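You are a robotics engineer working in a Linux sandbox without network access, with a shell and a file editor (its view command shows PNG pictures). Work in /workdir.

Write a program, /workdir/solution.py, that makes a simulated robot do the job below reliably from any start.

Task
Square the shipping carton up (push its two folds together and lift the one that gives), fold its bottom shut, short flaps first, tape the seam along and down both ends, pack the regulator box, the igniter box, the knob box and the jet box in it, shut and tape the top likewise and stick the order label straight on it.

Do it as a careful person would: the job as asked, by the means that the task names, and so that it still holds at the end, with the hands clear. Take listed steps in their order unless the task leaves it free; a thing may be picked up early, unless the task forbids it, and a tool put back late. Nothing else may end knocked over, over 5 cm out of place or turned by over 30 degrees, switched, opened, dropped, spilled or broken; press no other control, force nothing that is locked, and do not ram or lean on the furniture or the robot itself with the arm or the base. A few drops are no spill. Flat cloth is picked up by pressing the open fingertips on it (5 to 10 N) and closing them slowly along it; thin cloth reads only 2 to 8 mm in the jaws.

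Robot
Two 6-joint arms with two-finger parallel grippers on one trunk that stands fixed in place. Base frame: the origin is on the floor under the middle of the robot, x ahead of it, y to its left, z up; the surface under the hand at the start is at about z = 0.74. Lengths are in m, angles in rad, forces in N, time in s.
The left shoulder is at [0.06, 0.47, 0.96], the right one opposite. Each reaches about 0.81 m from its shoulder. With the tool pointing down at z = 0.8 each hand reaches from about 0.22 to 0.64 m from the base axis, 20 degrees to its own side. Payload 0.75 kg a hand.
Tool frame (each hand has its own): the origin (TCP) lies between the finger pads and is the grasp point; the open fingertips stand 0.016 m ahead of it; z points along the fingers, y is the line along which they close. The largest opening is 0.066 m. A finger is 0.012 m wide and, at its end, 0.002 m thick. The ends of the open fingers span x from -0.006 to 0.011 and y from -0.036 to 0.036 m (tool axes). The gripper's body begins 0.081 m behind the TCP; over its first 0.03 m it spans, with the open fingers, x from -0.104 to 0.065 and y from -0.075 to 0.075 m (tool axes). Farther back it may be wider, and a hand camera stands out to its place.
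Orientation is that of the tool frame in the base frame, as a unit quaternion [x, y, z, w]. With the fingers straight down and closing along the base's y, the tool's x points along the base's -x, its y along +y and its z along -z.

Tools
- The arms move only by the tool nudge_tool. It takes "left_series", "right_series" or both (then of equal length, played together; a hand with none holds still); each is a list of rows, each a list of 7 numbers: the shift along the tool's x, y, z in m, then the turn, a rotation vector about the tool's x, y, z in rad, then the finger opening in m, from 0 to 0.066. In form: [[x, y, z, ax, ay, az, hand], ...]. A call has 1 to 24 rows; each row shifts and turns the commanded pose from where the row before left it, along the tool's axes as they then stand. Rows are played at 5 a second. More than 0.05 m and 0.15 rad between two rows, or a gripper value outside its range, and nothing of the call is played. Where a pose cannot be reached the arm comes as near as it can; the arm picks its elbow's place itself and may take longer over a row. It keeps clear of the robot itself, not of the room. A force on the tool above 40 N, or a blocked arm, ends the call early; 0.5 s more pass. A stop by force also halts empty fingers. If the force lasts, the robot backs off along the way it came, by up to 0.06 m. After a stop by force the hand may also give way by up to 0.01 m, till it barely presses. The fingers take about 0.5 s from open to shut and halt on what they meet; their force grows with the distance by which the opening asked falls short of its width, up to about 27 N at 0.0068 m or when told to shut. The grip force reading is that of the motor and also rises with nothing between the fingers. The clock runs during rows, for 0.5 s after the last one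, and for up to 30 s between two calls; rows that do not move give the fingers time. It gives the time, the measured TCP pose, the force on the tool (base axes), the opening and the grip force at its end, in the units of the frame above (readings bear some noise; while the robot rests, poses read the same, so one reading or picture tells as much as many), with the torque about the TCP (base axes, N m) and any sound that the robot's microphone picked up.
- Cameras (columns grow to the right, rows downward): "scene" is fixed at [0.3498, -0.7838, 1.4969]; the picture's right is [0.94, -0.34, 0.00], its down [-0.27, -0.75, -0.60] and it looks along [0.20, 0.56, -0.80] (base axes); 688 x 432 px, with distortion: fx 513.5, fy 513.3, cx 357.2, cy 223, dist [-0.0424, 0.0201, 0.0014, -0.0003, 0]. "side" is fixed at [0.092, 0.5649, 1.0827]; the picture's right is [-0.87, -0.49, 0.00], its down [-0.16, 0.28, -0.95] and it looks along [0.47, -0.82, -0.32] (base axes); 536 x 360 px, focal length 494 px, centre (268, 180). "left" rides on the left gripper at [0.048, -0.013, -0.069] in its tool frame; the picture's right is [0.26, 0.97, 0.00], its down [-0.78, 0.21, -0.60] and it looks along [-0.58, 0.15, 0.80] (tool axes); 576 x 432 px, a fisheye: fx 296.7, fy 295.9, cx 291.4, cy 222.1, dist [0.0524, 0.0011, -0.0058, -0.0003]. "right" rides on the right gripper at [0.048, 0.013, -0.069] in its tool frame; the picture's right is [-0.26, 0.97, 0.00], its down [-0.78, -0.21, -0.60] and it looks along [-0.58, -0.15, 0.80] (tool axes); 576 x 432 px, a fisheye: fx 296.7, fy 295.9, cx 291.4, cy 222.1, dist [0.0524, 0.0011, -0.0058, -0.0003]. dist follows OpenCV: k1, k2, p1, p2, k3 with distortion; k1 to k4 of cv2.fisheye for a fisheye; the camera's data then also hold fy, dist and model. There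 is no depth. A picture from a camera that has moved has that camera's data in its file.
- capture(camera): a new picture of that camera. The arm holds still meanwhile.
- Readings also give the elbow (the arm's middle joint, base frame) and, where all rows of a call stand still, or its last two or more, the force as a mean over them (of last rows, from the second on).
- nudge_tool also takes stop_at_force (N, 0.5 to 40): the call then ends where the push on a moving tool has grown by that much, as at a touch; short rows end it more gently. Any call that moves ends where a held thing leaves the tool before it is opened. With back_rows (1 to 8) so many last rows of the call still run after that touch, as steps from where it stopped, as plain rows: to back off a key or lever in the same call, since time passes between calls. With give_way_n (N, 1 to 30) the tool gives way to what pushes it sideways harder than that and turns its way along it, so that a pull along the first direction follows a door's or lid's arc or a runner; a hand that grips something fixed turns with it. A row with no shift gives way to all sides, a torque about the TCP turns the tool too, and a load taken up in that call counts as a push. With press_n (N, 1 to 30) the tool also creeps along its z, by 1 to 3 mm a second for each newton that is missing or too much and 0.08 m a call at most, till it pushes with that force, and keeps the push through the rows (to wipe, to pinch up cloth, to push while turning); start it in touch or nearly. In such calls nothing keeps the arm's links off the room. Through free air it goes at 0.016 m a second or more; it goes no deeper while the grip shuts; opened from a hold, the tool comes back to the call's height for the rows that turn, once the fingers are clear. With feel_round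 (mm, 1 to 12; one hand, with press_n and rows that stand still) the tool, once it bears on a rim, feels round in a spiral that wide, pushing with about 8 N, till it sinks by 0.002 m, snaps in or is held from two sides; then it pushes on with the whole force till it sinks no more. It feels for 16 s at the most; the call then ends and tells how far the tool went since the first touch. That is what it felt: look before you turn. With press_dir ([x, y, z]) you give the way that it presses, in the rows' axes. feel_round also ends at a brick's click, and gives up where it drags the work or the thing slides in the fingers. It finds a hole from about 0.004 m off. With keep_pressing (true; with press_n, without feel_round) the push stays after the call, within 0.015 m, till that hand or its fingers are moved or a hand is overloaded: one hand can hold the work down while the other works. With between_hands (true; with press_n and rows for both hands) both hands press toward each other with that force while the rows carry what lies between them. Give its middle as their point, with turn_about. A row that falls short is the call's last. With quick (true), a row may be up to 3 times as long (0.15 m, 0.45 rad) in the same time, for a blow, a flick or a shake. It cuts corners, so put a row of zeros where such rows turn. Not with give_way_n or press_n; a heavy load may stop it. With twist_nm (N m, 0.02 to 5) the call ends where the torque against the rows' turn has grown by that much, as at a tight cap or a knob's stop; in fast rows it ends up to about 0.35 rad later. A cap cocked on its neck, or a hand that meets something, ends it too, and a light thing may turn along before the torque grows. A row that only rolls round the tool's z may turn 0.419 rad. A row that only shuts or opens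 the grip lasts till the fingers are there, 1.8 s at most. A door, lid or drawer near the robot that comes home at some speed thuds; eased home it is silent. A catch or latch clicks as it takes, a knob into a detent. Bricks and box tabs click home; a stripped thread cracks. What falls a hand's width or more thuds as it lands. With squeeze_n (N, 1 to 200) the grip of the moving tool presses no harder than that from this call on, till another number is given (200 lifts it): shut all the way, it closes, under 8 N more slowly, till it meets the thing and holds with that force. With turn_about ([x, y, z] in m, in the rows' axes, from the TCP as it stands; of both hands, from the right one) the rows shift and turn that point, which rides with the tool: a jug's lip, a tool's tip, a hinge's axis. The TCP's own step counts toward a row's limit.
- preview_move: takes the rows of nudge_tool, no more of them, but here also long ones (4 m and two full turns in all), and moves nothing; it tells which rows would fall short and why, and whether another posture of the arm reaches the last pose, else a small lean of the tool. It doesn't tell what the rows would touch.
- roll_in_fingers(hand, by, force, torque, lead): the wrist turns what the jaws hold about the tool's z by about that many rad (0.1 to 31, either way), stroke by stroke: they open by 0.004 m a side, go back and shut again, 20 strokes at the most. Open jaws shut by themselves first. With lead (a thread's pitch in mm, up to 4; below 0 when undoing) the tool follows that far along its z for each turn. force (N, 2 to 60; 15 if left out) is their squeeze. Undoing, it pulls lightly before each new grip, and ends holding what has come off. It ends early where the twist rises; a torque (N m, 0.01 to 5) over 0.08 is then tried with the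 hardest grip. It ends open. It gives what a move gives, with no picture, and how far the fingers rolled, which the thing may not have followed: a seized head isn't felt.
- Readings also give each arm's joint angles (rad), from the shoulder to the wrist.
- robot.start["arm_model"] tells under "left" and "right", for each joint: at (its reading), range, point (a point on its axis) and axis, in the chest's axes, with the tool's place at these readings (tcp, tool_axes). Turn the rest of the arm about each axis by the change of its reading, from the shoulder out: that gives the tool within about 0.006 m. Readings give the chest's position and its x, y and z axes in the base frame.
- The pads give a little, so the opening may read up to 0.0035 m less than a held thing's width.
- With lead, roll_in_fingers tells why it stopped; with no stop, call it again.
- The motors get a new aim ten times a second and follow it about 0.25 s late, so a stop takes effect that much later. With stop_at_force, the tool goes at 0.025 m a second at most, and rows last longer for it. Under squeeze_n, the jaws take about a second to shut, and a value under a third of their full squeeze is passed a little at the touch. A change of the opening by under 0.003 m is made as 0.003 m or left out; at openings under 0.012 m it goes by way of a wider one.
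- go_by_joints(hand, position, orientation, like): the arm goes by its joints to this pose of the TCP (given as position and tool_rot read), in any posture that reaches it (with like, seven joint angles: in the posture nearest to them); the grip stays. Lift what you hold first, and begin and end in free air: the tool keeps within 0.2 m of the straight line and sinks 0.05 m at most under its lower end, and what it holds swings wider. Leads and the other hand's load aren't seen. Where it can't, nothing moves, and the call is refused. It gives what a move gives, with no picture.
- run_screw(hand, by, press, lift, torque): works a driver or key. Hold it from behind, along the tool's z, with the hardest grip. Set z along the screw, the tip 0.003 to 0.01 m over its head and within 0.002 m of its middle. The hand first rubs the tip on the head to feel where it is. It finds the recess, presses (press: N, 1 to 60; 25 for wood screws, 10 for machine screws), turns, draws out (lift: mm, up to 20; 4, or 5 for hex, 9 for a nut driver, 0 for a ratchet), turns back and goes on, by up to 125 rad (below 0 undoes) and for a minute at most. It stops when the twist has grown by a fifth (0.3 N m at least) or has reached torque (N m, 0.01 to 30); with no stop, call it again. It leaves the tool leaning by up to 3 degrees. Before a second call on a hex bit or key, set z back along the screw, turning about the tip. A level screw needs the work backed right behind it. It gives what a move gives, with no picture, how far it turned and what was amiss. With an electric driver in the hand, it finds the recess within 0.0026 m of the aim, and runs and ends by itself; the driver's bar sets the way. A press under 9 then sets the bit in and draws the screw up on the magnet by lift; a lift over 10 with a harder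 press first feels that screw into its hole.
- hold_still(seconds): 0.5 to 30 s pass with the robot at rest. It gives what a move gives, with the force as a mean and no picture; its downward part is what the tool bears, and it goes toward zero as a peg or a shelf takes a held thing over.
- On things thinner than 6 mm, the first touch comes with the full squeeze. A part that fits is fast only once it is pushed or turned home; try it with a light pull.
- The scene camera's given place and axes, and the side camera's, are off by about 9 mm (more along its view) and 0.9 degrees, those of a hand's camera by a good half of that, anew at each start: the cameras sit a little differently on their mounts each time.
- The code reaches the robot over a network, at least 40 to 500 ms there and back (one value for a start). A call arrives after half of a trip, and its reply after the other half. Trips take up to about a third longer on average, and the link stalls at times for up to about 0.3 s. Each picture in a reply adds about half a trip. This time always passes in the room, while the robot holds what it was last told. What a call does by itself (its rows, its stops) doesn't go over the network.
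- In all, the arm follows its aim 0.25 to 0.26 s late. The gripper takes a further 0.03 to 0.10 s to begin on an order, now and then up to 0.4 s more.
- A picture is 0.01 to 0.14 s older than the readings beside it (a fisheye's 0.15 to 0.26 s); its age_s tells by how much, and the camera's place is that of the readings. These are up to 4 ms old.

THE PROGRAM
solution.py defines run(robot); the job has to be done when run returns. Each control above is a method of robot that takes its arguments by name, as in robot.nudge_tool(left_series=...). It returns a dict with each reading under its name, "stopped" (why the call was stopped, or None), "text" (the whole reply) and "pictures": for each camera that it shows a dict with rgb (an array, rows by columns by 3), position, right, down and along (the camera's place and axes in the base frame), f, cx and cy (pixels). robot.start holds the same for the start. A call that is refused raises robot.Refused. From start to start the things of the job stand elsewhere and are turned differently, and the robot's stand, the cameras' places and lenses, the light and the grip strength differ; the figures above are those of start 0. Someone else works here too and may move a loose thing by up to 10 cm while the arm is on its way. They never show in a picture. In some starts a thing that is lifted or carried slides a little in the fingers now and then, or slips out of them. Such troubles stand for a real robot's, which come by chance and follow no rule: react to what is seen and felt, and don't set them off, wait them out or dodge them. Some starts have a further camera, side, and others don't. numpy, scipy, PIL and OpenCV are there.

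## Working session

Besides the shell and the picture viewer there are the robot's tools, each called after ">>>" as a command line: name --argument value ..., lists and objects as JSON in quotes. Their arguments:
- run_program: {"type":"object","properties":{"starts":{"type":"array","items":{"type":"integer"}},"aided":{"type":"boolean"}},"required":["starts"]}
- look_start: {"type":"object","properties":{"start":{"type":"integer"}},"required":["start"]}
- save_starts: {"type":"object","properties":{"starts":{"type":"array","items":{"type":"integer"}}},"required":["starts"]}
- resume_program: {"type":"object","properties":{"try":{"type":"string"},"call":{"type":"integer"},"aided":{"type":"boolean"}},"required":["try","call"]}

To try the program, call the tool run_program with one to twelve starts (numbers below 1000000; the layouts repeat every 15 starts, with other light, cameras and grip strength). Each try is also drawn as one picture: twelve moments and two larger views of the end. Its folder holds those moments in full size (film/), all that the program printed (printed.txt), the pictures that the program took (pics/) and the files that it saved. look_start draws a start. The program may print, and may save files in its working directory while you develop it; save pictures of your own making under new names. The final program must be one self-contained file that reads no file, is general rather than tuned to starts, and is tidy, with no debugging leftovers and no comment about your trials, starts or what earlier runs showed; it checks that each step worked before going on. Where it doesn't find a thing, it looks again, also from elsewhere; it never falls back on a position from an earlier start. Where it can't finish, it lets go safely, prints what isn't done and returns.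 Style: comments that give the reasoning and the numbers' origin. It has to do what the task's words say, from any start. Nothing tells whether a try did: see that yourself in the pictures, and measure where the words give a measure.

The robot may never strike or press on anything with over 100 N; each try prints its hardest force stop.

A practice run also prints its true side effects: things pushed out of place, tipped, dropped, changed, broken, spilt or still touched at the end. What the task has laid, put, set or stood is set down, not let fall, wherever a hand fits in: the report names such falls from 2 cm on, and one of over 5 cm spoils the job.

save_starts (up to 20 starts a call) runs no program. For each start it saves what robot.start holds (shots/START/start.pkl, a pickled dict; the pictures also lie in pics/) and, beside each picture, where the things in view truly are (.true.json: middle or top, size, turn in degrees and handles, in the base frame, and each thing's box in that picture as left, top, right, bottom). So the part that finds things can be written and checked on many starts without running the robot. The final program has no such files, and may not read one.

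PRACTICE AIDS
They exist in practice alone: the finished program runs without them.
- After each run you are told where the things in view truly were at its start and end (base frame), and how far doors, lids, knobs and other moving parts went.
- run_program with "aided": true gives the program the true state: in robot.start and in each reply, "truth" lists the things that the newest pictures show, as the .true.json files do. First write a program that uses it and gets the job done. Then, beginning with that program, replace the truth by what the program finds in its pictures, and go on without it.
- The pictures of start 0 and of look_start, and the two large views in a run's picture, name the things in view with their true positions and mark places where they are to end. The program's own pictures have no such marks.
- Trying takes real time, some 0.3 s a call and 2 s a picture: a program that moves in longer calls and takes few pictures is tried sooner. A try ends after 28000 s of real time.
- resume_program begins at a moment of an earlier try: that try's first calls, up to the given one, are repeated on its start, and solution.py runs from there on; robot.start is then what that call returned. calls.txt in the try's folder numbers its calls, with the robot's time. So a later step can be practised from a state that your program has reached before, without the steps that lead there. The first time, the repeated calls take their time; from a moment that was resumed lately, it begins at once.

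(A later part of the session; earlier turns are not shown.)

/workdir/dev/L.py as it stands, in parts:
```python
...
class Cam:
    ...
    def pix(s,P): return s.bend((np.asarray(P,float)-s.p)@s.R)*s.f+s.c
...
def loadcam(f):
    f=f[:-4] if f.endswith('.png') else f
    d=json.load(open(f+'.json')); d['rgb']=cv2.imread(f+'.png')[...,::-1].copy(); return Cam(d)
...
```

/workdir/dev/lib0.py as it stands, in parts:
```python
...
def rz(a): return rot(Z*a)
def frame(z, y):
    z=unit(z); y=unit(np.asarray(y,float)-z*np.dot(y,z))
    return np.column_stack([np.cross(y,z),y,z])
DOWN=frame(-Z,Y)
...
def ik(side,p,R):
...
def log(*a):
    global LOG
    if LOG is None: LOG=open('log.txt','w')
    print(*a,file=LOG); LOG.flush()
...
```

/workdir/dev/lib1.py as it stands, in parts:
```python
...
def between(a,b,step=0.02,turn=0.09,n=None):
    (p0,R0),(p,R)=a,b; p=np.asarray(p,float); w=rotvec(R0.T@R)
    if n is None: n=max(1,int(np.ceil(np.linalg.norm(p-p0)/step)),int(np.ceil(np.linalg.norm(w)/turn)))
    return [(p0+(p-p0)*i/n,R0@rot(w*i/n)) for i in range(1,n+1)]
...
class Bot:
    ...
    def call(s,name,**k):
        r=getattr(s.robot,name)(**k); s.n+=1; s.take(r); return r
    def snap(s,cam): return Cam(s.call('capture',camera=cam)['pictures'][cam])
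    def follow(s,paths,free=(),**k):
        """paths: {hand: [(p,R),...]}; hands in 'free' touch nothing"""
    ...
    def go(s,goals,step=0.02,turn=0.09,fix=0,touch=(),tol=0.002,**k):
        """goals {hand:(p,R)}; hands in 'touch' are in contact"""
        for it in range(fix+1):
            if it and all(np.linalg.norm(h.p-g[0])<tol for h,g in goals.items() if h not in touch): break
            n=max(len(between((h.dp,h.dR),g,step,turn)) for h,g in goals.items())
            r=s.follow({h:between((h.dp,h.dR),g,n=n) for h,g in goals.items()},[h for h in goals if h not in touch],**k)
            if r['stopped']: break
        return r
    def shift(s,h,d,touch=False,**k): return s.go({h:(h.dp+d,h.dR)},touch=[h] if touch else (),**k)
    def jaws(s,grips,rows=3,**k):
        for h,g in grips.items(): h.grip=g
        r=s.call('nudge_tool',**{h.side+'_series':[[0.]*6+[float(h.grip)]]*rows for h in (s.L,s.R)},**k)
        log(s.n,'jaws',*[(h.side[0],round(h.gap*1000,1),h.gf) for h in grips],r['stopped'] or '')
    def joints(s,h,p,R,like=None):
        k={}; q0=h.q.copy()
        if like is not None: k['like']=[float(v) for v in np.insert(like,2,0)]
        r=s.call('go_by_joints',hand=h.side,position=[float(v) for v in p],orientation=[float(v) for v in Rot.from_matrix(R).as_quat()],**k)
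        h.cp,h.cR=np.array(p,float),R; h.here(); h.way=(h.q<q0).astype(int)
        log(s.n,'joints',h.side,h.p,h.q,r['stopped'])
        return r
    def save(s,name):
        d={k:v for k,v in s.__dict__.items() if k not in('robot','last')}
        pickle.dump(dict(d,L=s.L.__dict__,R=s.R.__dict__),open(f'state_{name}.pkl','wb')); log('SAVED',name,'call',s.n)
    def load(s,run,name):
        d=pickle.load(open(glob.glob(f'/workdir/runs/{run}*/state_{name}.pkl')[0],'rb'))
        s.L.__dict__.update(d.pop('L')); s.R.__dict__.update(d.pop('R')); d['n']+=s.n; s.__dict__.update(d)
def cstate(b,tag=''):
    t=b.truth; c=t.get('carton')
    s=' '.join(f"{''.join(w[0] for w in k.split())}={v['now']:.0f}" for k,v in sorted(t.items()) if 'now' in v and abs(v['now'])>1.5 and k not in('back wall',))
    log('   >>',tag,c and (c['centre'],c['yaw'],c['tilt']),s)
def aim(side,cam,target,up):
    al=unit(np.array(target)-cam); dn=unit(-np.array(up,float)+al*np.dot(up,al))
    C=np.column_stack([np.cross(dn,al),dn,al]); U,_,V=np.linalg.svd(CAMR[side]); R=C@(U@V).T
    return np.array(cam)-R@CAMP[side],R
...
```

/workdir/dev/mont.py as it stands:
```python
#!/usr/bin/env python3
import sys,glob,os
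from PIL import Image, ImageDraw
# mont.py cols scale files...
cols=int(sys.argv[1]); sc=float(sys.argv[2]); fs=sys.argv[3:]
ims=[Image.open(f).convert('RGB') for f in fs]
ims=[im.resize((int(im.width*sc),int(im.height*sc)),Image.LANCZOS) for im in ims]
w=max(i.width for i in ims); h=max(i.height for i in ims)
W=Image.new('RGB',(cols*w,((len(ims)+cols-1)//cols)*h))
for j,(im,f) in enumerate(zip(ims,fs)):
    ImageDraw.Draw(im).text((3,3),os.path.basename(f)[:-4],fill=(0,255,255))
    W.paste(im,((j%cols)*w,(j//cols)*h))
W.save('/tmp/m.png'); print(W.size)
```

```bash
cd /workdir; cat dev/lib1.py; cat dev/e3.py dev/e3b.py dev/e3c.py; cat dev/mk dev/lg dev/pm
```

```text
OPEN=0.066
TIP=np.array([0,0,0.016])
def band(side,q):
    p,R,e,w=fk(side,q,True); r=lambda a:np.hypot(*(a-SH[side])[:2]); load=(r(p)+r(w))/2
    mid=np.array([0,0.2+3.2*(load-0.39),-0.1,0,0.15,0]); half=np.array([0.17,1.0+1.4*(load-0.39),0.45,0.2,0.25,0.22])
    return np.radians(np.array([mid-half,mid+half]))
def between(a,b,step=0.02,turn=0.09,n=None):
    (p0,R0),(p,R)=a,b; p=np.asarray(p,float); w=rotvec(R0.T@R)
    if n is None: n=max(1,int(np.ceil(np.linalg.norm(p-p0)/step)),int(np.ceil(np.linalg.norm(w)/turn)))
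    return [(p0+(p-p0)*i/n,R0@rot(w*i/n)) for i in range(1,n+1)]
class Hand:
    def __init__(s,side): s.side=side; s.way=np.zeros(6,int); s.grip=OPEN
    def read(s,r):
        k=s.side
        s.p=np.array(r[k+'_position']); s.R=Rot.from_quat(r[k+'_tool_rot']).as_matrix()
        s.F=np.array(r.get(k+'_mean force',r[k+'_contact_force'])); s.M=np.array(r[k+'_moment']); s.gap=r[k+'_finger_gap']; s.gf=r[k+'_gripper_force']
        s.q=np.delete(r[k+'_joint angles'],2); q=s.near(s.p,s.R,s.q)
        if q is not None and np.abs(q-s.q).max()<0.01: s.q=q
    def near(s,p,R,q0=None):
        q0=s.q if q0 is None else q0
        c=ik(s.side,np.asarray(p,float),R)
        return min(c,key=lambda q:np.abs(q-q0).sum()) if c else None
    def here(s): s.dp,s.dR,s.qd=s.p.copy(),s.R.copy(),s.q.copy()
    def sync(s): s.cp,s.cR=s.p.copy(),s.R.copy(); s.here()
    def settle(s,q0):
        """after a move in free air: joints that moved lie at the edge of their friction band"""
        qc=s.near(s.cp,s.cR); B=band(s.side,s.q)
        if qc is not None:
            e=np.clip(s.q-qc,B[0],B[1]); edge=B[s.way,np.arange(6)]
            e=np.where((s.q-q0)*(1-2*s.way)>0.006,edge,e)
            s.cp,s.cR=fk(s.side,s.q-e)
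        s.here()
    def commands(s,path):
        out=[]; p0,R0=s.cp,s.cR; bad=None
        for p,R in path:
            qd=s.near(p,R,s.qd)
            if qd is None: bad=p; pc,Rc=p,R
            else:
                if np.abs(qd-s.qd).max()>0.6: log('JUMP',s.side,qd,s.qd)
                d=qd-s.qd; m=np.abs(d)>0.0015; s.way=np.where(m,(d<0).astype(int),s.way); s.qd=np.where(m,qd,s.qd)
                pc,Rc=fk(s.side,qd-band(s.side,qd)[s.way,np.arange(6)])
            n=np.linalg.norm(pc-p0)
            if n>0.049: pc=p0+(pc-p0)*0.049/n
            w=rotvec(R0.T@Rc); n=np.linalg.norm(w)
            if n>0.148: Rc=R0@rot(w*0.148/n)
            out.append((pc,Rc)); p0,R0=pc,Rc
        s.dp,s.dR=np.asarray(p,float),R
        if bad is not None: log('UNREACHABLE',s.side,bad)
        return out
class Bot:
    def __init__(s,robot):
        s.robot=robot; s.n=0; s.L=Hand('left'); s.R=Hand('right'); s.truth={}; s.mem={}
        r=robot.start
        if 'left_position' not in r: r=robot.hold_still(seconds=0.5); s.n+=1
        s.take(r)
        for h in (s.L,s.R): h.sync()
    def take(s,r):
        if 'left_position' in r: s.L.read(r); s.R.read(r)
        if 'truth' in r: s.truth={t['name'].replace('shipping carton ','').replace('shipping ',''):t for t in r['truth']}
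        s.last=r
    def call(s,name,**k):
        r=getattr(s.robot,name)(**k); s.n+=1; s.take(r); return r
    def snap(s,cam): return Cam(s.call('capture',camera=cam)['pictures'][cam])
    def follow(s,paths,free=(),**k):
        """paths: {hand: [(p,R),...]}; hands in 'free' touch nothing"""
        n=max(len(v) for v in paths.values())+1
        cmd={h:h.commands(v+[v[-1]]*(n-len(v))) for h,v in paths.items()}
        q0={h:h.q.copy() for h in paths}
        for i in range(0,n,24):
            a={}; ends={}; m=min(24,n-i)
            for h in (s.L,s.R):
                p0,R0=h.cp,h.cR; rows=[]
                for p,R in (cmd[h][i:i+24] if h in cmd else [(p0,R0)]*m):
                    rows.append([*map(float,R0.T@(p-p0)),*map(float,rotvec(R0.T@R)),float(h.grip)] if h in cmd else [0.]*6+[float(h.grip)]); p0,R0=p,R
                a[h.side+'_series']=rows; ends[h]=(h.cp,p0,R0)
            r=s.call('nudge_tool',**a,**k)
            for h in paths: h.cp,h.cR=ends[h][1:]
            extra=[l[:150] for l in r['text'].split('\n') if not l.startswith(('left_','right_','chest','clock','left joints','right joints','stops so'))]
            if r['stopped']: break
        for h in paths: log(s.n,h.side[0],h.p.round(3),'miss',((h.p-h.dp)*1000).round(),np.degrees(rotvec(h.R@h.dR.T)).round(),'F',h.F.round(),'g',round(h.gap*1000,1),*extra); extra=[]
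        if r['stopped']:
            for h in (s.L,s.R):
                if "row's line" in r['text']:
                    if h not in cmd: continue
                    j=min(int(re.search(r'in row (\d+)',r['text']).group(1))-1+i,n-1)
                    p0=ends[h][0] if j==i else cmd[h][j-1][0]; d=cmd[h][j][0]-p0
                    h.cp=p0+d*((h.p-p0)@d)/(d@d) if d@d>1e-10 else p0; h.cR=cmd[h][j][1]; h.here()
                else: h.sync()
        else:
            for h in free: h.settle(q0[h])
        return r
    def go(s,goals,step=0.02,turn=0.09,fix=0,touch=(),tol=0.002,**k):
        """goals {hand:(p,R)}; hands in 'touch' are in contact"""
        for it in range(fix+1):
            if it and all(np.linalg.norm(h.p-g[0])<tol for h,g in goals.items() if h not in touch): break
            n=max(len(between((h.dp,h.dR),g,step,turn)) for h,g in goals.items())
            r=s.follow({h:between((h.dp,h.dR),g,n=n) for h,g in goals.items()},[h for h in goals if h not in touch],**k)
            if r['stopped']: break
        return r
    def shift(s,h,d,touch=False,**k): return s.go({h:(h.dp+d,h.dR)},touch=[h] if touch else (),**k)
    def jaws(s,grips,rows=3,**k):
        for h,g in grips.items(): h.grip=g
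        r=s.call('nudge_tool',**{h.side+'_series':[[0.]*6+[float(h.grip)]]*rows for h in (s.L,s.R)},**k)
        log(s.n,'jaws',*[(h.side[0],round(h.gap*1000,1),h.gf) for h in grips],r['stopped'] or '')
    def joints(s,h,p,R,like=None):
        k={}; q0=h.q.copy()
        if like is not None: k['like']=[float(v) for v in np.insert(like,2,0)]
        r=s.call('go_by_joints',hand=h.side,position=[float(v) for v in p],orientation=[float(v) for v in Rot.from_matrix(R).as_quat()],**k)
        h.cp,h.cR=np.array(p,float),R; h.here(); h.way=(h.q<q0).astype(int)
        log(s.n,'joints',h.side,h.p,h.q,r['stopped'])
        return r
    def save(s,name):
        d={k:v for k,v in s.__dict__.items() if k not in('robot','last')}
        pickle.dump(dict(d,L=s.L.__dict__,R=s.R.__dict__),open(f'state_{name}.pkl','wb')); log('SAVED',name,'call',s.n)
    def load(s,run,name):
        d=pickle.load(open(glob.glob(f'/workdir/runs/{run}*/state_{name}.pkl')[0],'rb'))
        s.L.__dict__.update(d.pop('L')); s.R.__dict__.update(d.pop('R')); d['n']+=s.n; s.__dict__.update(d)
def cstate(b,tag=''):
    t=b.truth; c=t.get('carton')
    s=' '.join(f"{''.join(w[0] for w in k.split())}={v['now']:.0f}" for k,v in sorted(t.items()) if 'now' in v and abs(v['now'])>1.5 and k not in('back wall',))
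    log('   >>',tag,c and (c['centre'],c['yaw'],c['tilt']),s)
def aim(side,cam,target,up):
    al=unit(np.array(target)-cam); dn=unit(-np.array(up,float)+al*np.dot(up,al))
    C=np.column_stack([np.cross(dn,al),dn,al]); U,_,V=np.linalg.svd(CAMR[side]); R=C@(U@V).T
    return np.array(cam)-R@CAMP[side],R
def at(P,R,t): return (np.asarray(P,float)-R@np.asarray(t,float),R)
def cframe(b):
    c=b.truth['carton']; a=np.radians(c['yaw']); u=np.array([np.cos(a),np.sin(a),0]); return np.array([*c['centre'][:2],0.74]),u,np.cross(Z,u)
def wall(b):
    for k in('left wall','right wall'):
        if k in b.truth: return b.truth[k]['now']
    return 180-b.truth['back wall']['now']
def run(robot):
    b=Bot(robot); L,R=b.L,b.R
    c=b.truth['carton']; a=np.radians(c['yaw']); u=np.array([np.cos(a),np.sin(a),0]); v=np.cross(Z,u); O=np.array([*c['centre'][:2],0.74])
    b.mem.update(u=u,v=v,O=O)
    def RL(t): t=np.radians(t); return frame(-Z*np.cos(t)+u*np.sin(t),-u)
    def RR(t): t=np.radians(t); return frame(-Z*np.cos(t)-u*np.sin(t),-u)
    PL=O-u*0.14; PR=O+u*0.305
    gl=lambda P,t,g=0.066:at(P,RL(t),[0,g/2+0.001,0.016])
    gr=lambda P,t,g=0.0:at(P,RR(t),[0,-g/2,0.016])
    R.grip=0
    b.go({L:gl(PL+Z*0.12,30),R:gr(PR+Z*0.12,5)},step=0.03)
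    b.go({L:gl(PL+Z*0.012,30),R:gr(PR+Z*0.012,5)},fix=1)
    b.go({L:gl(PL-Z*0.003,30),R:gr(PR+Z*0.002,5)},touch=[L,R],step=0.004)
    b.save('a')
    for i in range(12):
        b.go({L:(L.dp+u*0.004,L.dR),R:(R.dp-u*0.005,R.dR)},touch=[L,R]); cstate(b)
        if i==4: b.snap('left'); b.snap('right')
        if b.last['stopped']: break
    b.snap('left'); b.snap('right')
def run(robot):
    b=Bot(robot); b.load('011','a'); L,R=b.L,b.R; u=b.mem['u']
    def RL(t): t=np.radians(t); return frame(-Z*np.cos(t)+u*np.sin(t),-u)
    b.go({L:(L.dp+u*0.016,L.dR),R:(R.dp-u*0.015,R.dR)},touch=[L,R],step=0.004)
    b.go({R:(R.dp-u*0.03,R.dR)},touch=[R],step=0.004)
    P0=R.p.copy(); PL=L.dp+L.dR@[0,0.034,0.016]
    def arc(t,sq):
        t=np.radians(t); return (P0+0.17*(u*(np.cos(t)-1)+Z*(np.sin(t)-np.sin(np.radians(2))))-u*sq,R.dR)
    b.follow({R:[arc(t,0.028-0.001*max(0,t-8)) for t in np.arange(3,25,1.0)]}); cstate(b)
    for g,t in ((0.055,33),(0.044,36),(0.033,40),(0.022,44),(0.011,48),(0.0,52)):
        L.grip=g; b.go({L:at(PL,RL(t),[0,g/2+0.001,0.016])},touch=[L],step=0.003)
    cstate(b); b.save('b')
    for t0 in (25,45,65,80):
        b.follow({R:[arc(t,0.008) for t in np.arange(t0,t0+(20 if t0<60 else 15)+0.1,2.0)]}); cstate(b)
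    b.snap('scene'); b.snap('side'); b.save('c')
    b.follow({R:[arc(t,0.0) for t in np.arange(95,50,-3.0)]}); cstate(b)
    b.shift(R,u*0.03+Z*0.03); cstate(b)
    b.call('hold_still',seconds=10); cstate(b); b.snap('scene');
def run(robot):
    b=Bot(robot); L,R=b.L,b.R; L.grip=0; b.snap('scene')
    O,u,v=cframe(b); th=wall(b)
    def RR(t): t=np.radians(t); return frame(-Z*np.cos(t)-u*np.sin(t),-u)
    def cradle(t,down,side=0.0):
        tau=min(30,90-t/2); a=np.radians(t); k=np.radians(tau)
        C=O+0.12*u+Z*0.0035+0.17*(u*np.cos(a)+Z*np.sin(a))+Z*0.0035+u*0.0035*np.tan(min(a/2,(np.pi-a)/2))
        d=0.068/np.cos(k) if t<60 else 0.068*(np.cos(k)+np.sin(k)/np.tan(a))
        return at(C-u*(d+side)-Z*down,RR(tau),[0,0.034,0.016])
    R.grip=OPEN
    b.go({R:cradle(th,-0.04,-0.02)}); b.go({R:cradle(th,-0.005,-0.01)},fix=1); cstate(b)
    b.follow({R:[cradle(t,0.001) for t in np.arange(th,85,2.0)]}); cstate(b)
    b.go({R:cradle(88,0.004)},touch=[R]); cstate(b)
    b.shift(L,-u*0.02+Z*0.12); cstate(b); b.shift(L,-u*0.15+Z*0.1); b.save('d'); th=88
    for t1 in (120,135,150):
        b.follow({R:[cradle(t,0.004) for t in np.arange(th,t1+0.1,2.0)]}); cstate(b,'bent'); b.snap('scene')
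        b.follow({R:[cradle(t,0.002) for t in np.arange(t1,89,-3.0)]}); cstate(b,'back')
        b.shift(R,Z*0.06+u*0.04,step=0.005); cstate(b,'free')
        th=wall(b); O,u,v=cframe(b); b.save(f'e{t1}')
        if t1==150: break
        b.go({R:cradle(th,-0.04,-0.02)}); b.go({R:cradle(th,-0.005,-0.005)}); b.go({R:cradle(th,0.004)},touch=[R],step=0.004); cstate(b)
#!/bin/bash
cd /workdir/dev; cat "$@" > ../solution.py; python3 -m py_compile ../solution.py
#!/bin/bash
cd /workdir/runs; cd $(ls | tail -1); sed 's/  */ /g; s/\[ /[/g; s/ \]/]/g; s/\. / /g; s/\.\]/]/g' log.txt | cut -c1-${2:-200} | grep -E "${1:-.}"
#!/bin/bash
# pm cols scale [pattern]: montage of the last run's own pictures
cd /workdir/runs; cd $(ls | tail -1); /workdir/dev/mont.py $1 $2 $(ls pics/*.png | grep -v '/000_' | grep -E "${3:-.}" | tail -n ${4:-100})
```

View /workdir/start0/pics/000_scene.png

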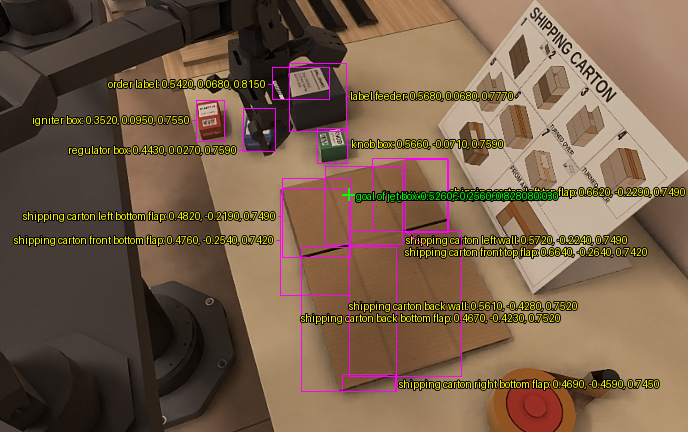

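```bash
cd /workdir; python3 - <<'E'
import json
d=json.load(open('shots/8/pics/000_scene.true.json'))
for t in (d if isinstance(d,list) else d['things']): print({k:v for k,v in t.items() if k!='box'})
E
ls runs/015_start8 runs/015_start8/pics runs/013_start8/pics
```

```text
{'name': 'shipping carton', 'centre': [0.439, -0.166, 0.742], 'size': [0.24, 0.101, 0.004], 'yaw': -84.0, 'tilt': 0, 'foot_top_z': [0.74, 0.743]}
{'name': 'regulator box', 'centre': [0.401, 0.112, 0.759], 'size': [0.055, 0.09, 0.038], 'yaw': -75.0, 'tilt': 0, 'foot_top_z': [0.74, 0.778]}
{'name': 'shipping carton inside', 'top': [0.395, -0.171, 0.828], 'size': [0.228, 0.158], 'yaw': -84.0}
{'name': 'igniter box', 'centre': [0.501, 0.209, 0.755], 'size': [0.045, 0.085, 0.03], 'yaw': 177.0, 'tilt': 0, 'foot_top_z': [0.74, 0.77]}
{'name': 'knob box', 'centre': [0.501, 0.091, 0.759], 'size': [0.052, 0.052, 0.038], 'yaw': -97.0, 'tilt': 0, 'foot_top_z': [0.74, 0.778]}
{'name': 'jet box', 'centre': [0.434, 0.291, 0.753], 'size': [0.04, 0.05, 0.026], 'yaw': -87.0, 'tilt': 0, 'foot_top_z': [0.74, 0.766]}
{'name': 'order label', 'centre': [0.668, 0.168, 0.815], 'size': [0.076, 0.114, 0.0], 'yaw': -108.0, 'tilt': 0, 'foot_top_z': [0.814, 0.816]}
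{'name': 'shipping carton left wall', 'centre': [0.436, -0.132, 0.749], 'moves': 'turns', 'axis': [-1.0, -0.1, 0.0], 'pivot': [0.444, -0.216, 0.75], 'now': 2.0, 'shut_open': [90.0, 0.0]}
{'name': 'shipping carton left bottom flap', 'centre': [0.346, -0.14, 0.749], 'handles': [[0.314, -0.171, 0.75]], 'moves': 'turns', 'axis': [0.1, -0.99, 0.03], 'pivot': [0.389, -0.136, 0.749], 'now': 0.0, 'shut_open': [90.0, 0.0]}
{'name': 'shipping carton front bottom flap', 'centre': [0.346, -0.176, 0.742], 'handles': [[0.307, -0.14, 0.742]], 'moves': 'turns', 'axis': [-0.1, 1.0, 0.0], 'pivot': [0.389, -0.172, 0.742], 'now': 0.0, 'shut_open': [90.0, 0.0]}
{'name': 'shipping carton left top flap', 'centre': [0.525, -0.123, 0.749], 'handles': [[0.56, -0.119, 0.749]], 'moves': 'turns', 'axis': [-0.1, 0.99, -0.03], 'pivot': [0.482, -0.127, 0.749], 'now': 0.0, 'shut_open': [90.0, 0.0]}
{'name': 'shipping carton back wall', 'centre': [0.456, -0.336, 0.752], 'moves': 'turns', 'axis': [-1.0, -0.1, 0.0], 'pivot': [0.468, -0.455, 0.75], 'now': 178.0, 'shut_open': [90.0, 0.0]}
{'name': 'shipping carton front top flap', 'centre': [0.532, -0.157, 0.742], 'handles': [[0.567, -0.154, 0.742]], 'moves': 'turns', 'axis': [0.1, -1.0, 0.0], 'pivot': [0.489, -0.161, 0.742], 'now': 0.0, 'shut_open': [90.0, 0.0]}
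{'name': 'shipping carton back bottom flap', 'centre': [0.363, -0.345, 0.752], 'handles': [[0.332, -0.387, 0.752]], 'moves': 'turns', 'axis': [0.1, -1.0, 0.0], 'pivot': [0.406, -0.341, 0.752], 'now': 0.0, 'shut_open': [90.0, 0.0]}
{'name': 'shipping carton right wall', 'centre': [0.459, -0.371, 0.745], 'moves': 'turns', 'axis': [-1.0, -0.1, 0.0], 'pivot': [0.451, -0.286, 0.743], 'now': 2.0, 'shut_open': [90.0, 0.0]}
{'name': 'shipping carton right bottom flap', 'centre': [0.37, -0.379, 0.745], 'handles': [[0.333, -0.356, 0.744]], 'moves': 'turns', 'axis': [-0.1, 0.99, -0.03], 'pivot': [0.413, -0.375, 0.745], 'now': -0.0, 'shut_open': [90.0, 0.0]}
runs/013_start8/pics:
024_scene.json
024_scene.png
025_side.json
025_side.png
031_scene.json
031_scene.png

runs/015_start8:
calls.txt
film
film.png
log.txt
pics
printed.txt
solution.py
state_d.pkl
state_e120.pkl
state_e135.pkl
state_e150.pkl

runs/015_start8/pics:
034_scene.json
034_scene.png
046_scene.json
046_scene.png
059_scene.json
059_scene.png
073_scene.json
073_scene.png
```

```bash
cd /workdir; sed 's/  */ /g' runs/013_start8/log.txt | cut -c1-170 | tail -24; cat > dev/e6.py <<'E'
def run(robot):
    b=Bot(robot); b.load('013','c'); L,R=b.L,b.R; u=b.mem['u']
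    def arcp(t): t=np.radians(t); return 0.17*(u*np.cos(t)+Z*np.sin(t))
    P=R.dp-arcp(95)
    for t0,t1 in ((95,105),(105,115),(115,122)):
        b.follow({R:[(P+arcp(t),R.dR) for t in np.arange(t0,t1+.1,2.0)]}); cstate(b)
    b.snap('scene'); b.call('hold_still',seconds=5)
    for t0,t1 in ((122,90),(90,70),(70,55),(55,40),(40,25)):
        b.follow({R:[(P+u*0.012+arcp(t),R.dR) for t in np.arange(t0,t1-.1,-2.0)]}); cstate(b)
    b.shift(R,u*0.03+Z*0.03); cstate(b); b.snap('scene')
E
dev/mk lib0.py cam0.py lib1.py e6.py
```

```text
7 r [ 0.468 -0.439 0.822] miss [ 2. -11. 1.] [-1. -1. -0.] F [ 1. -7. -3.] g 0.0
 >> ([0.442, -0.158, 0.743], -85.0, 1) lw=23 rw=23
8 l [ 0.434 -0.054 0.769] miss [6. 4. 3.] [-0. -0. 0.] F [ 8. -4. -2.] g 55.5
9 l [ 0.432 -0.048 0.767] miss [5. 3. 3.] [-0. -0. 1.] F [ 7. -4. -2.] g 44.8
10 l [ 0.432 -0.043 0.766] miss [5. 3. 5.] [-0. -0. 1.] F [ 7. -3. -2.] g 33.1
11 l [ 0.431 -0.039 0.762] miss [5. 1. 5.] [-0. -0. 1.] F [ 5. -3. -2.] g 22.0
12 l [ 0.429 -0.034 0.759] miss [4. 1. 6.] [-0. -0. 1.] F [0. 2. 6.] g 11.0
13 l [ 0.429 -0.032 0.758] miss [ 5. -1. 10.] [-1. 1. 1.] F [-0. 2. 7.] g 6.1
 >> ([0.442, -0.159, 0.742], -84.0, 0) lw=26 rw=26
SAVED b call 13
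14 r [ 0.465 -0.403 0.875] miss [ 2. -7. 3.] [-1. -1. 0.] F [ 1. -4. -1.] g 0.0
 >> ([0.442, -0.161, 0.742], -85.0, 0) lw=47 rw=47
15 r [ 0.461 -0.353 0.909] miss [ 3. -4. 3.] [-1. -1. 0.] F [ 0. -3. -2.] g 0.0
 >> ([0.442, -0.162, 0.742], -85.0, 0) lw=68 rw=68
16 r [ 0.456 -0.312 0.921] miss [ 2. -2. 2.] [-1. -1. 0.] F [-5. -5. 2.] g 0.0
 >> ([0.442, -0.163, 0.742], -85.0, 0) lw=83 rw=83
17 r [ 0.45 -0.268 0.921] miss [ 0. -3. -0.] [-1. -0. -0.] F [-5. -5. 1.] g 0.0
 >> ([0.441, -0.164, 0.742], -86.0, 0) lw=98 rw=98
SAVED c call 19
20 r [ 0.464 -0.388 0.888] miss [ 1. -2. 0.] [-0. -1. 0.] F [ 0. -1. 3.] g 0.0
 >> ([0.442, -0.162, 0.742], -85.0, 0) lw=54 rw=54
21 r [ 0.466 -0.416 0.918] miss [1. 0. 0.] [-0. -0. 0.] F [ 1. 1. -4.] g 0.0
 >> ([0.442, -0.162, 0.742], -85.0, 0) lw=32 rw=32
 >> ([0.442, -0.162, 0.742], -85.0, 0) lw=32 rw=32
```

>>> resume_program --try "013_start8" --call 19 --aided true

```text
start 8: the program ran to its end; ended at 65 s after 12 calls; force stops 0; side effects: none; picture: runs/016_start8/film.png
truly, at the start (base frame, m): shipping carton middle [0.439, -0.166, 0.742], turned -84.0 degrees; regulator box middle [0.401, 0.112, 0.759], turned -75.0 degrees; shipping carton inside top [0.395, -0.171, 0.828], turned -84.0 degrees; igniter box middle [0.501, 0.209, 0.755], turned 177.0 degrees; knob box middle [0.501, 0.091, 0.759], turned -97.0 degrees; jet box middle [0.434, 0.291, 0.753], turned -87.0 degrees; order label middle [0.668, 0.168, 0.815], turned -108.0 degrees; shipping carton left wall middle [0.436, -0.132, 0.749], turned to 2.0 degrees (shut 90.0, open 0.0); shipping carton left bottom flap middle [0.346, -0.14, 0.749], turned to 0.0 degrees (shut 90.0, open 0.0); shipping carton front bottom flap middle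 [0.346, -0.176, 0.742], turned to 0.0 degrees (shut 90.0, open 0.0); shipping carton left top flap middle [0.525, -0.123, 0.749], turned to 0.0 degrees (shut 90.0, open 0.0); shipping carton back wall middle [0.456, -0.336, 0.752], turned to 178.0 degrees (shut 90.0, open 0.0); shipping carton front top flap middle [0.532, -0.157, 0.742], turned to 0.0 degrees (shut 90.0, open 0.0); shipping carton back bottom flap middle [0.363, -0.345, 0.752], turned to 0.0 degrees (shut 90.0, open 0.0); shipping carton right wall middle [0.459, -0.371, 0.745], turned to 2.0 degrees (shut 90.0, open 0.0); shipping carton right bottom flap middle [0.37, -0.379, 0.745], turned to -0.0 degrees (shut 90.0, open 0.0)
truly, at the end (base frame, m): shipping carton middle [0.446, -0.161, 0.742], turned -86.0 degrees; regulator box middle [0.399, 0.122, 0.759], turned -75.0 degrees; igniter box middle [0.501, 0.209, 0.755], turned 177.0 degrees; knob box middle [0.501, 0.091, 0.759], turned -97.0 degrees; jet box middle [0.434, 0.291, 0.753], turned -87.0 degrees; order label middle [0.668, 0.168, 0.815], turned -108.0 degrees; shipping carton left wall middle [0.442, -0.094, 0.81], turned to 50.4 degrees (shut 90.0, open 0.0); shipping carton left bottom flap middle [0.352, -0.1, 0.81], turned to 0.0 degrees (shut 90.0, open 0.0); shipping carton left top flap middle [0.532, -0.088, 0.81], turned to 0.0 degrees (shut 90.0, open 0.0); shipping carton right wall middle [0.458, -0.337, 0.808], turned to 50.4 degrees (shut 90.0, open 0.0); shipping carton front bottom flap middle [0.353, -0.167, 0.742], turned to 0.2 degrees (shut 90.0, open 0.0); shipping carton right top flap middle [0.547, -0.331, 0.808], turned to -0.0 degrees (shut 90.0, open 0.0); shipping carton front top flap middle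 [0.54, -0.155, 0.743], turned to 1.3 degrees (shut 90.0, open 0.0); shipping carton right bottom flap middle [0.368, -0.342, 0.808], turned to -0.0 degrees (shut 90.0, open 0.0); shipping carton back wall middle [0.453, -0.269, 0.877], turned to 129.6 degrees (shut 90.0, open 0.0); red tape gun middle [0.61, -0.595, 0.769], turned 18.0 degrees
truly, parts that move: shipping carton left wall turns from 90 (shut) to 0 (open) degrees: 2 at the start, 2 to 135 on the way, 50.4 at the end; shipping carton left bottom flap turns from 90 (shut) to 0 (open) degrees: 0 at the start, 0 to 0 on the way, 0 at the end; shipping carton front bottom flap turns from 90 (shut) to 0 (open) degrees: 0 at the start, 0 to 0.2 on the way, 0.2 at the end; shipping carton left top flap turns from 90 (shut) to 0 (open) degrees: 0 at the start, 0 to 0 on the way, 0 at the end; shipping carton back wall turns from 90 (shut) to 0 (open) degrees: 178 at the start, 45 to 178 on the way, 129.6 at the end; shipping carton front top flap turns from 90 (shut) to 0 (open) degrees: 0 at the start, 0 to 1.3 on the way, 1.3 at the end; shipping carton back bottom flap turns from 90 (shut) to 0 (open) degrees: 0 at the start, 0 to 0 on the way, 0 at the end; shipping carton right wall turns from 90 (shut) to 0 (open) degrees: 2 at the start, 2 to 135 on the way, 50.4 at the end
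```

```bash
cd /workdir; dev/lg; dev/pm 2 1
```

```text
20 r [0.451 -0.245 0.915] miss [4 -8 -2] [-2 -1 -0] F [-2 -8 2] g 0.0
 >> ([0.444, -0.186, 0.749], -85.0, 1) lw=115 rw=115
21 r [0.449 -0.221 0.904] miss [5 -12 -2] [-2 -1 -0] F [-5 -12 -1] g 0.0
 >> ([0.446, -0.208, 0.766], -86.0, 4) lw=135 rw=135
22 r [0.454 -0.22 0.894] miss [12 -27 -4] [-3 -1 -1] F [-5 -21 2] g 0.0
 >> ([0.45, -0.201, 0.757], -86.0, 7) lw=135 rw=135
25 r [0.452 -0.289 0.927] miss [0 3 5] [0 -1 1] F [4 3 4] g 0.0
 >> ([0.443, -0.19, 0.742], -87.0, 0) lw=98 rw=98
26 r [0.46 -0.35 0.926] miss [2 -0 14] [0 -2 0] F [0 -1 13] g 0.0
 >> ([0.443, -0.19, 0.743], -87.0, 2) lw=78 rw=78
27 r [0.463 -0.387 0.894] miss [1 -1 1] [-0 -0 0] F [1 0 4] g 0.0
 >> ([0.447, -0.161, 0.742], -87.0, 0) lw=53 rw=53
28 r [0.467 -0.419 0.865] miss [1 0 1] [-0 -0 1] F [2 1 2] g 0.0
 >> ([0.446, -0.161, 0.742], -86.0, 0) lw=50 rw=50
29 r [0.47 -0.443 0.828] miss [2 1 1] [-0 -0 1] F [1 1 4] g 0.0
 >> ([0.446, -0.161, 0.742], -86.0, 0) lw=50 rw=50
30 r [0.474 -0.473 0.858] miss [3 0 1] [-0 -0 0] F [0 1 -4] g 0.0
 >> ([0.446, -0.161, 0.742], -86.0, 0) lw=50 rw=50
(1376, 864)
```

```bash
cd /workdir; ls runs/002_start4/pics runs/003_start4/pics runs/004_start4/pics | grep png | tr '\n' ' '; cat dev/e1.py | head -40; python3 - <<'E'
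import json,glob
for s in range(15):
    for f in glob.glob(f'/workdir/shots/{s}/pics/*.true.json'):
        d=json.load(open(f)); d=d if isinstance(d,list) else d['things']
        g=[t for t in d if 'gun' in t['name']]
        if g: print(s,{k:v for k,v in g[0].items() if k not in('box','name')}); break
E
```

```text
000_left.png 000_right.png 000_scene.png 000_side.png 003_right.png 007_right.png 000_left.png 000_right.png 000_scene.png 000_side.png 004_right.png 009_right.png 014_right.png 019_right.png 023_right.png 028_right.png 033_right.png 038_right.png 039_scene.png 000_left.png 000_right.png 000_scene.png 000_side.png def aim(side,cam,target,up):
    """tool pose whose camera stands at cam and looks at target; 'up' is the picture's up"""
    al=unit(np.array(target)-cam); dn=unit(-np.array(up,float)+al*np.dot(up,al))
    C=np.column_stack([np.cross(dn,al),dn,al]); U,_,V=np.linalg.svd(CAMR[side]); R=C@(U@V).T
    return np.array(cam)-R@CAMP[side],R
def run(robot):
    b=Bot(robot); h=b.R
    G=np.array([0.53,-0.555,0.769])
    views=[((0.50,-0.56,1.0),(0.54,-0.56,0.77),(-1,0,0)),
           ((0.50,-0.55,0.92),(0.54,-0.545,0.77),(-1,0,0)),
           ((0.58,-0.55,0.92),(0.61,-0.54,0.77),(-1,0,0)),
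           ((0.50,-0.40,0.90),(0.52,-0.53,0.77),(0,0,-1)),
           ((0.60,-0.40,0.90),(0.60,-0.53,0.77),(0,0,-1)),
           ((0.40,-0.44,0.90),(0.50,-0.53,0.77),(0,0,-1)),
           ((0.52,-0.70,0.90),(0.55,-0.55,0.77),(0,0,-1)),
           ((0.52,-0.22,1.02),(0.74,-0.2,0.88),(0,0,-1)),
           ]
    for c,t,u in views:
        p,R=aim('right',np.array(c),t,u); qs=ik('right',p,R); log(p,qs)
        if not qs: continue
        b.move(h,h.cp+Z*0.06); 
        try:
            b.joints(h,p+Z*0.05,R); b.move(h,p); b.snap('right')
        except robot.Refused as e: log(e)
    b.move(h,h.cp+Z*0.06)
    b.joints(h,(0.35,-0.47,0.9),DOWN)
    b.move(h,(0.35,-0.47,0.78),grip=0.0)
    b.snap('right');b.snap('scene')
    for i in range(8):
        r=b.move(h,h.cp-Z*0.007)
        if r['stopped']: break
    b.move(h); b.move(h,h.cp+Z*0.001); b.move(h,h.cp+Z*0.06);b.move(h)
```

```bash
cd /workdir/runs/003_start4/pics; ../../../dev/mont.py 3 1 004_right.png 009_right.png 014_right.png 019_right.png 023_right.png 033_right.png
```

```text
(1728, 864)
```

View /tmp/m.png

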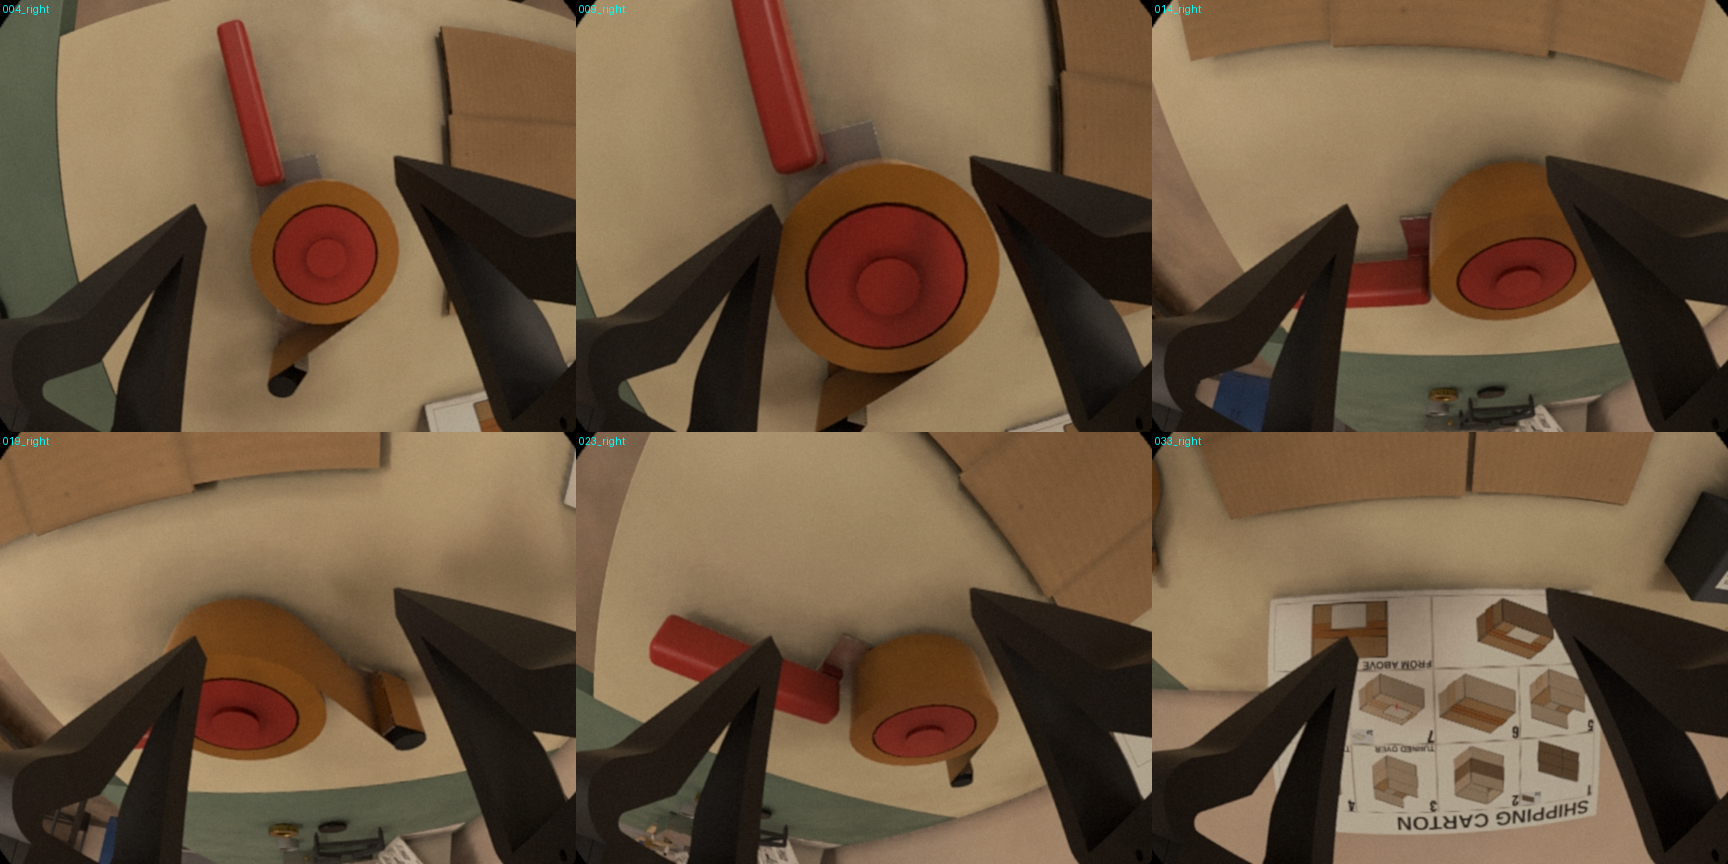

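```bash
cd /workdir/dev; cat lib0.py cam0.py lib1.py > L.py; cat > /tmp/g.py <<'E'
import sys; sys.path.insert(0,'/workdir/dev')
from L import *
a=np.array([np.cos(np.radians(10)),np.sin(np.radians(10)),0]); bb=np.cross(Z,a); G=np.array([0.523,-0.56,0])
ims=[]
for f,z in (('004',0.796),('004',0.743)):
    c=loadcam(f'/workdir/runs/003_start4/pics/{f}_right')
    A=np.arange(-0.18,0.18,0.0004); B=np.arange(0.08,-0.08,-0.0004)
    P=G+A[None,:,None]*a+B[:,None,None]*bb+Z*z
    uv=c.pix(P).astype(np.float32); im=cv2.remap(c.rgb,uv[...,0],uv[...,1],cv2.INTER_CUBIC)
    im=np.clip(im*1.5,0,255).astype(np.uint8)
    for x in np.arange(-0.16,0.18,0.02):
        i=int((x+0.18)/0.0004); cv2.line(im,(i,0),(i,8),(255,255,255)); cv2.putText(im,f'{x*1000:.0f}',(i-10,20),0,0.35,(255,255,255))
    for y in np.arange(-0.06,0.08,0.02):
        i=int((0.08-y)/0.0004); cv2.line(im,(0,i),(8,i),(255,255,255)); cv2.putText(im,f'{y*1000:.0f}',(10,i+4),0,0.35,(255,255,255))
    ims.append(im)
c=loadcam('/workdir/runs/003_start4/pics/019_right'); z=cv2.resize(c.rgb[180:340,290:470],None,fx=5,fy=5,interpolation=cv2.INTER_CUBIC); z=np.clip(z*1.8,0,255).astype(np.uint8)
cv2.imwrite('/tmp/m.png',np.hstack([np.vstack(ims),z])[...,::-1])
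E
python3 /tmp/g.py
```

```text
(no output)
```

View /tmp/m.png

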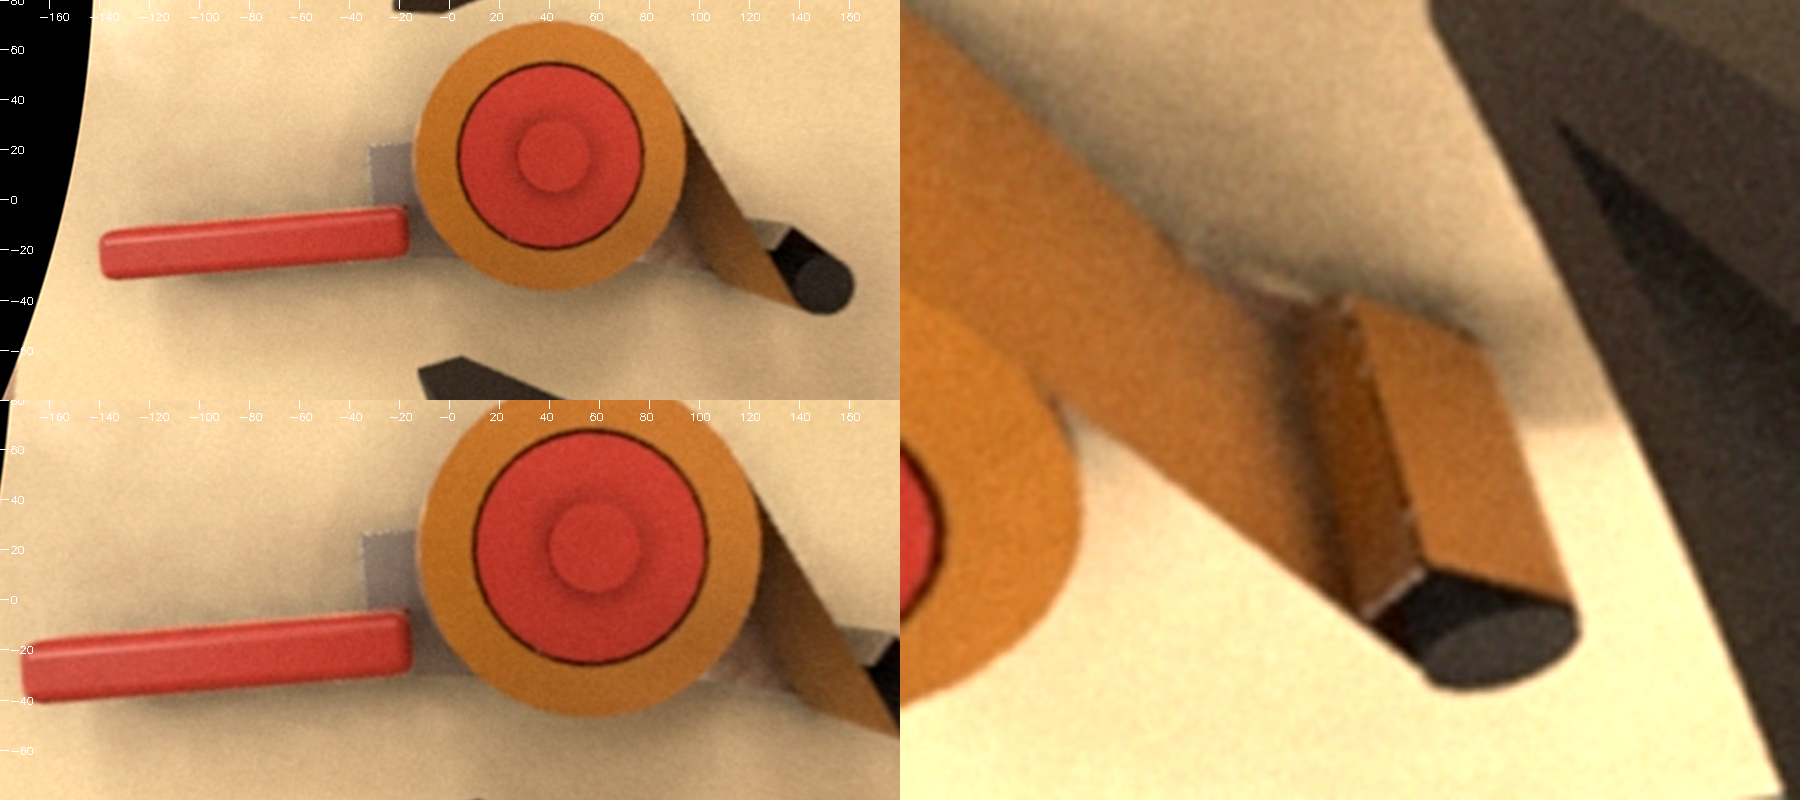

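```bash
cd /workdir/dev; cat > gun0.py <<'E'
ROLLER=np.array([0.142,-0.038,0.0])
def gun_grip(tilt=35,a=-0.06,c=-0.004,flip=True):
    t=np.radians(tilt); return np.array([a,-0.02,c]),frame([np.sin(t),0,-np.cos(t)],[0,-1 if flip else 1,0])
def gun_tool(G,P,RG):
    """tool pose for roller centre P and gun axes RG"""
    return P+RG@(G[0]-ROLLER),RG@G[1]
def gun_axes(t,lean):
    f=np.radians(lean); a=-Z*np.cos(f)-t*np.sin(f); bb=-t*np.cos(f)+Z*np.sin(f); return np.column_stack([a,bb,np.cross(a,bb)])
def look(b,h,cam,target,up=(0,0,-1)):
    p,R=aim(h.side,np.array(cam,float),target,up); return p,R
E
cat > e7.py <<'E'
def run(robot):
    b=Bot(robot); L,R=b.L,b.R
    C=np.array([0.61,-0.595,0.769]); RG=rz(np.radians(18)); G=gun_grip(); b.mem['G']=G
    p,Rt=C+RG@G[0],RG@G[1]; log(ik('right',p,Rt))
    b.go({R:(np.array([0.42,-0.5,1.0]),DOWN)})
    b.joints(R,p+Z*0.12,Rt); R.grip=0.05
    b.go({R:(p+Z*0.05,Rt)},fix=1); b.snap('right'); log(b.truth.get('red tape gun'))
    b.go({R:(p,Rt)},step=0.01,fix=1); b.jaws({R:0}); b.snap('right'); log(b.truth.get('red tape gun'))
    b.shift(R,Z*0.12,step=0.01); b.snap('right'); log(b.truth.get('red tape gun')); b.save('a')
    t=Y; P=np.array([0.46,-0.42,0.90]); RG1=gun_axes(t,20)
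    p1,R1=gun_tool(G,P,RG1); log(ik('right',p1,R1))
    b.shift(R,Z*0.15)
    for f in np.linspace(0,1,6): log(between((R.dp,R.dR),(p1,R1),n=5)[int(f*4.9)][0],[q.round(1) for q in ik('right',*between((R.dp,R.dR),(p1,R1),n=5)[int(f*4.9)])])
    b.joints(R,p1,R1); b.go({R:(p1,R1)},fix=1); b.snap('scene'); b.snap('right'); log(b.truth.get('red tape gun'),P-RG1@ROLLER); b.save('b')
E
./mk lib0.py cam0.py lib1.py gun0.py e7.py
```

```text
(no output)
```

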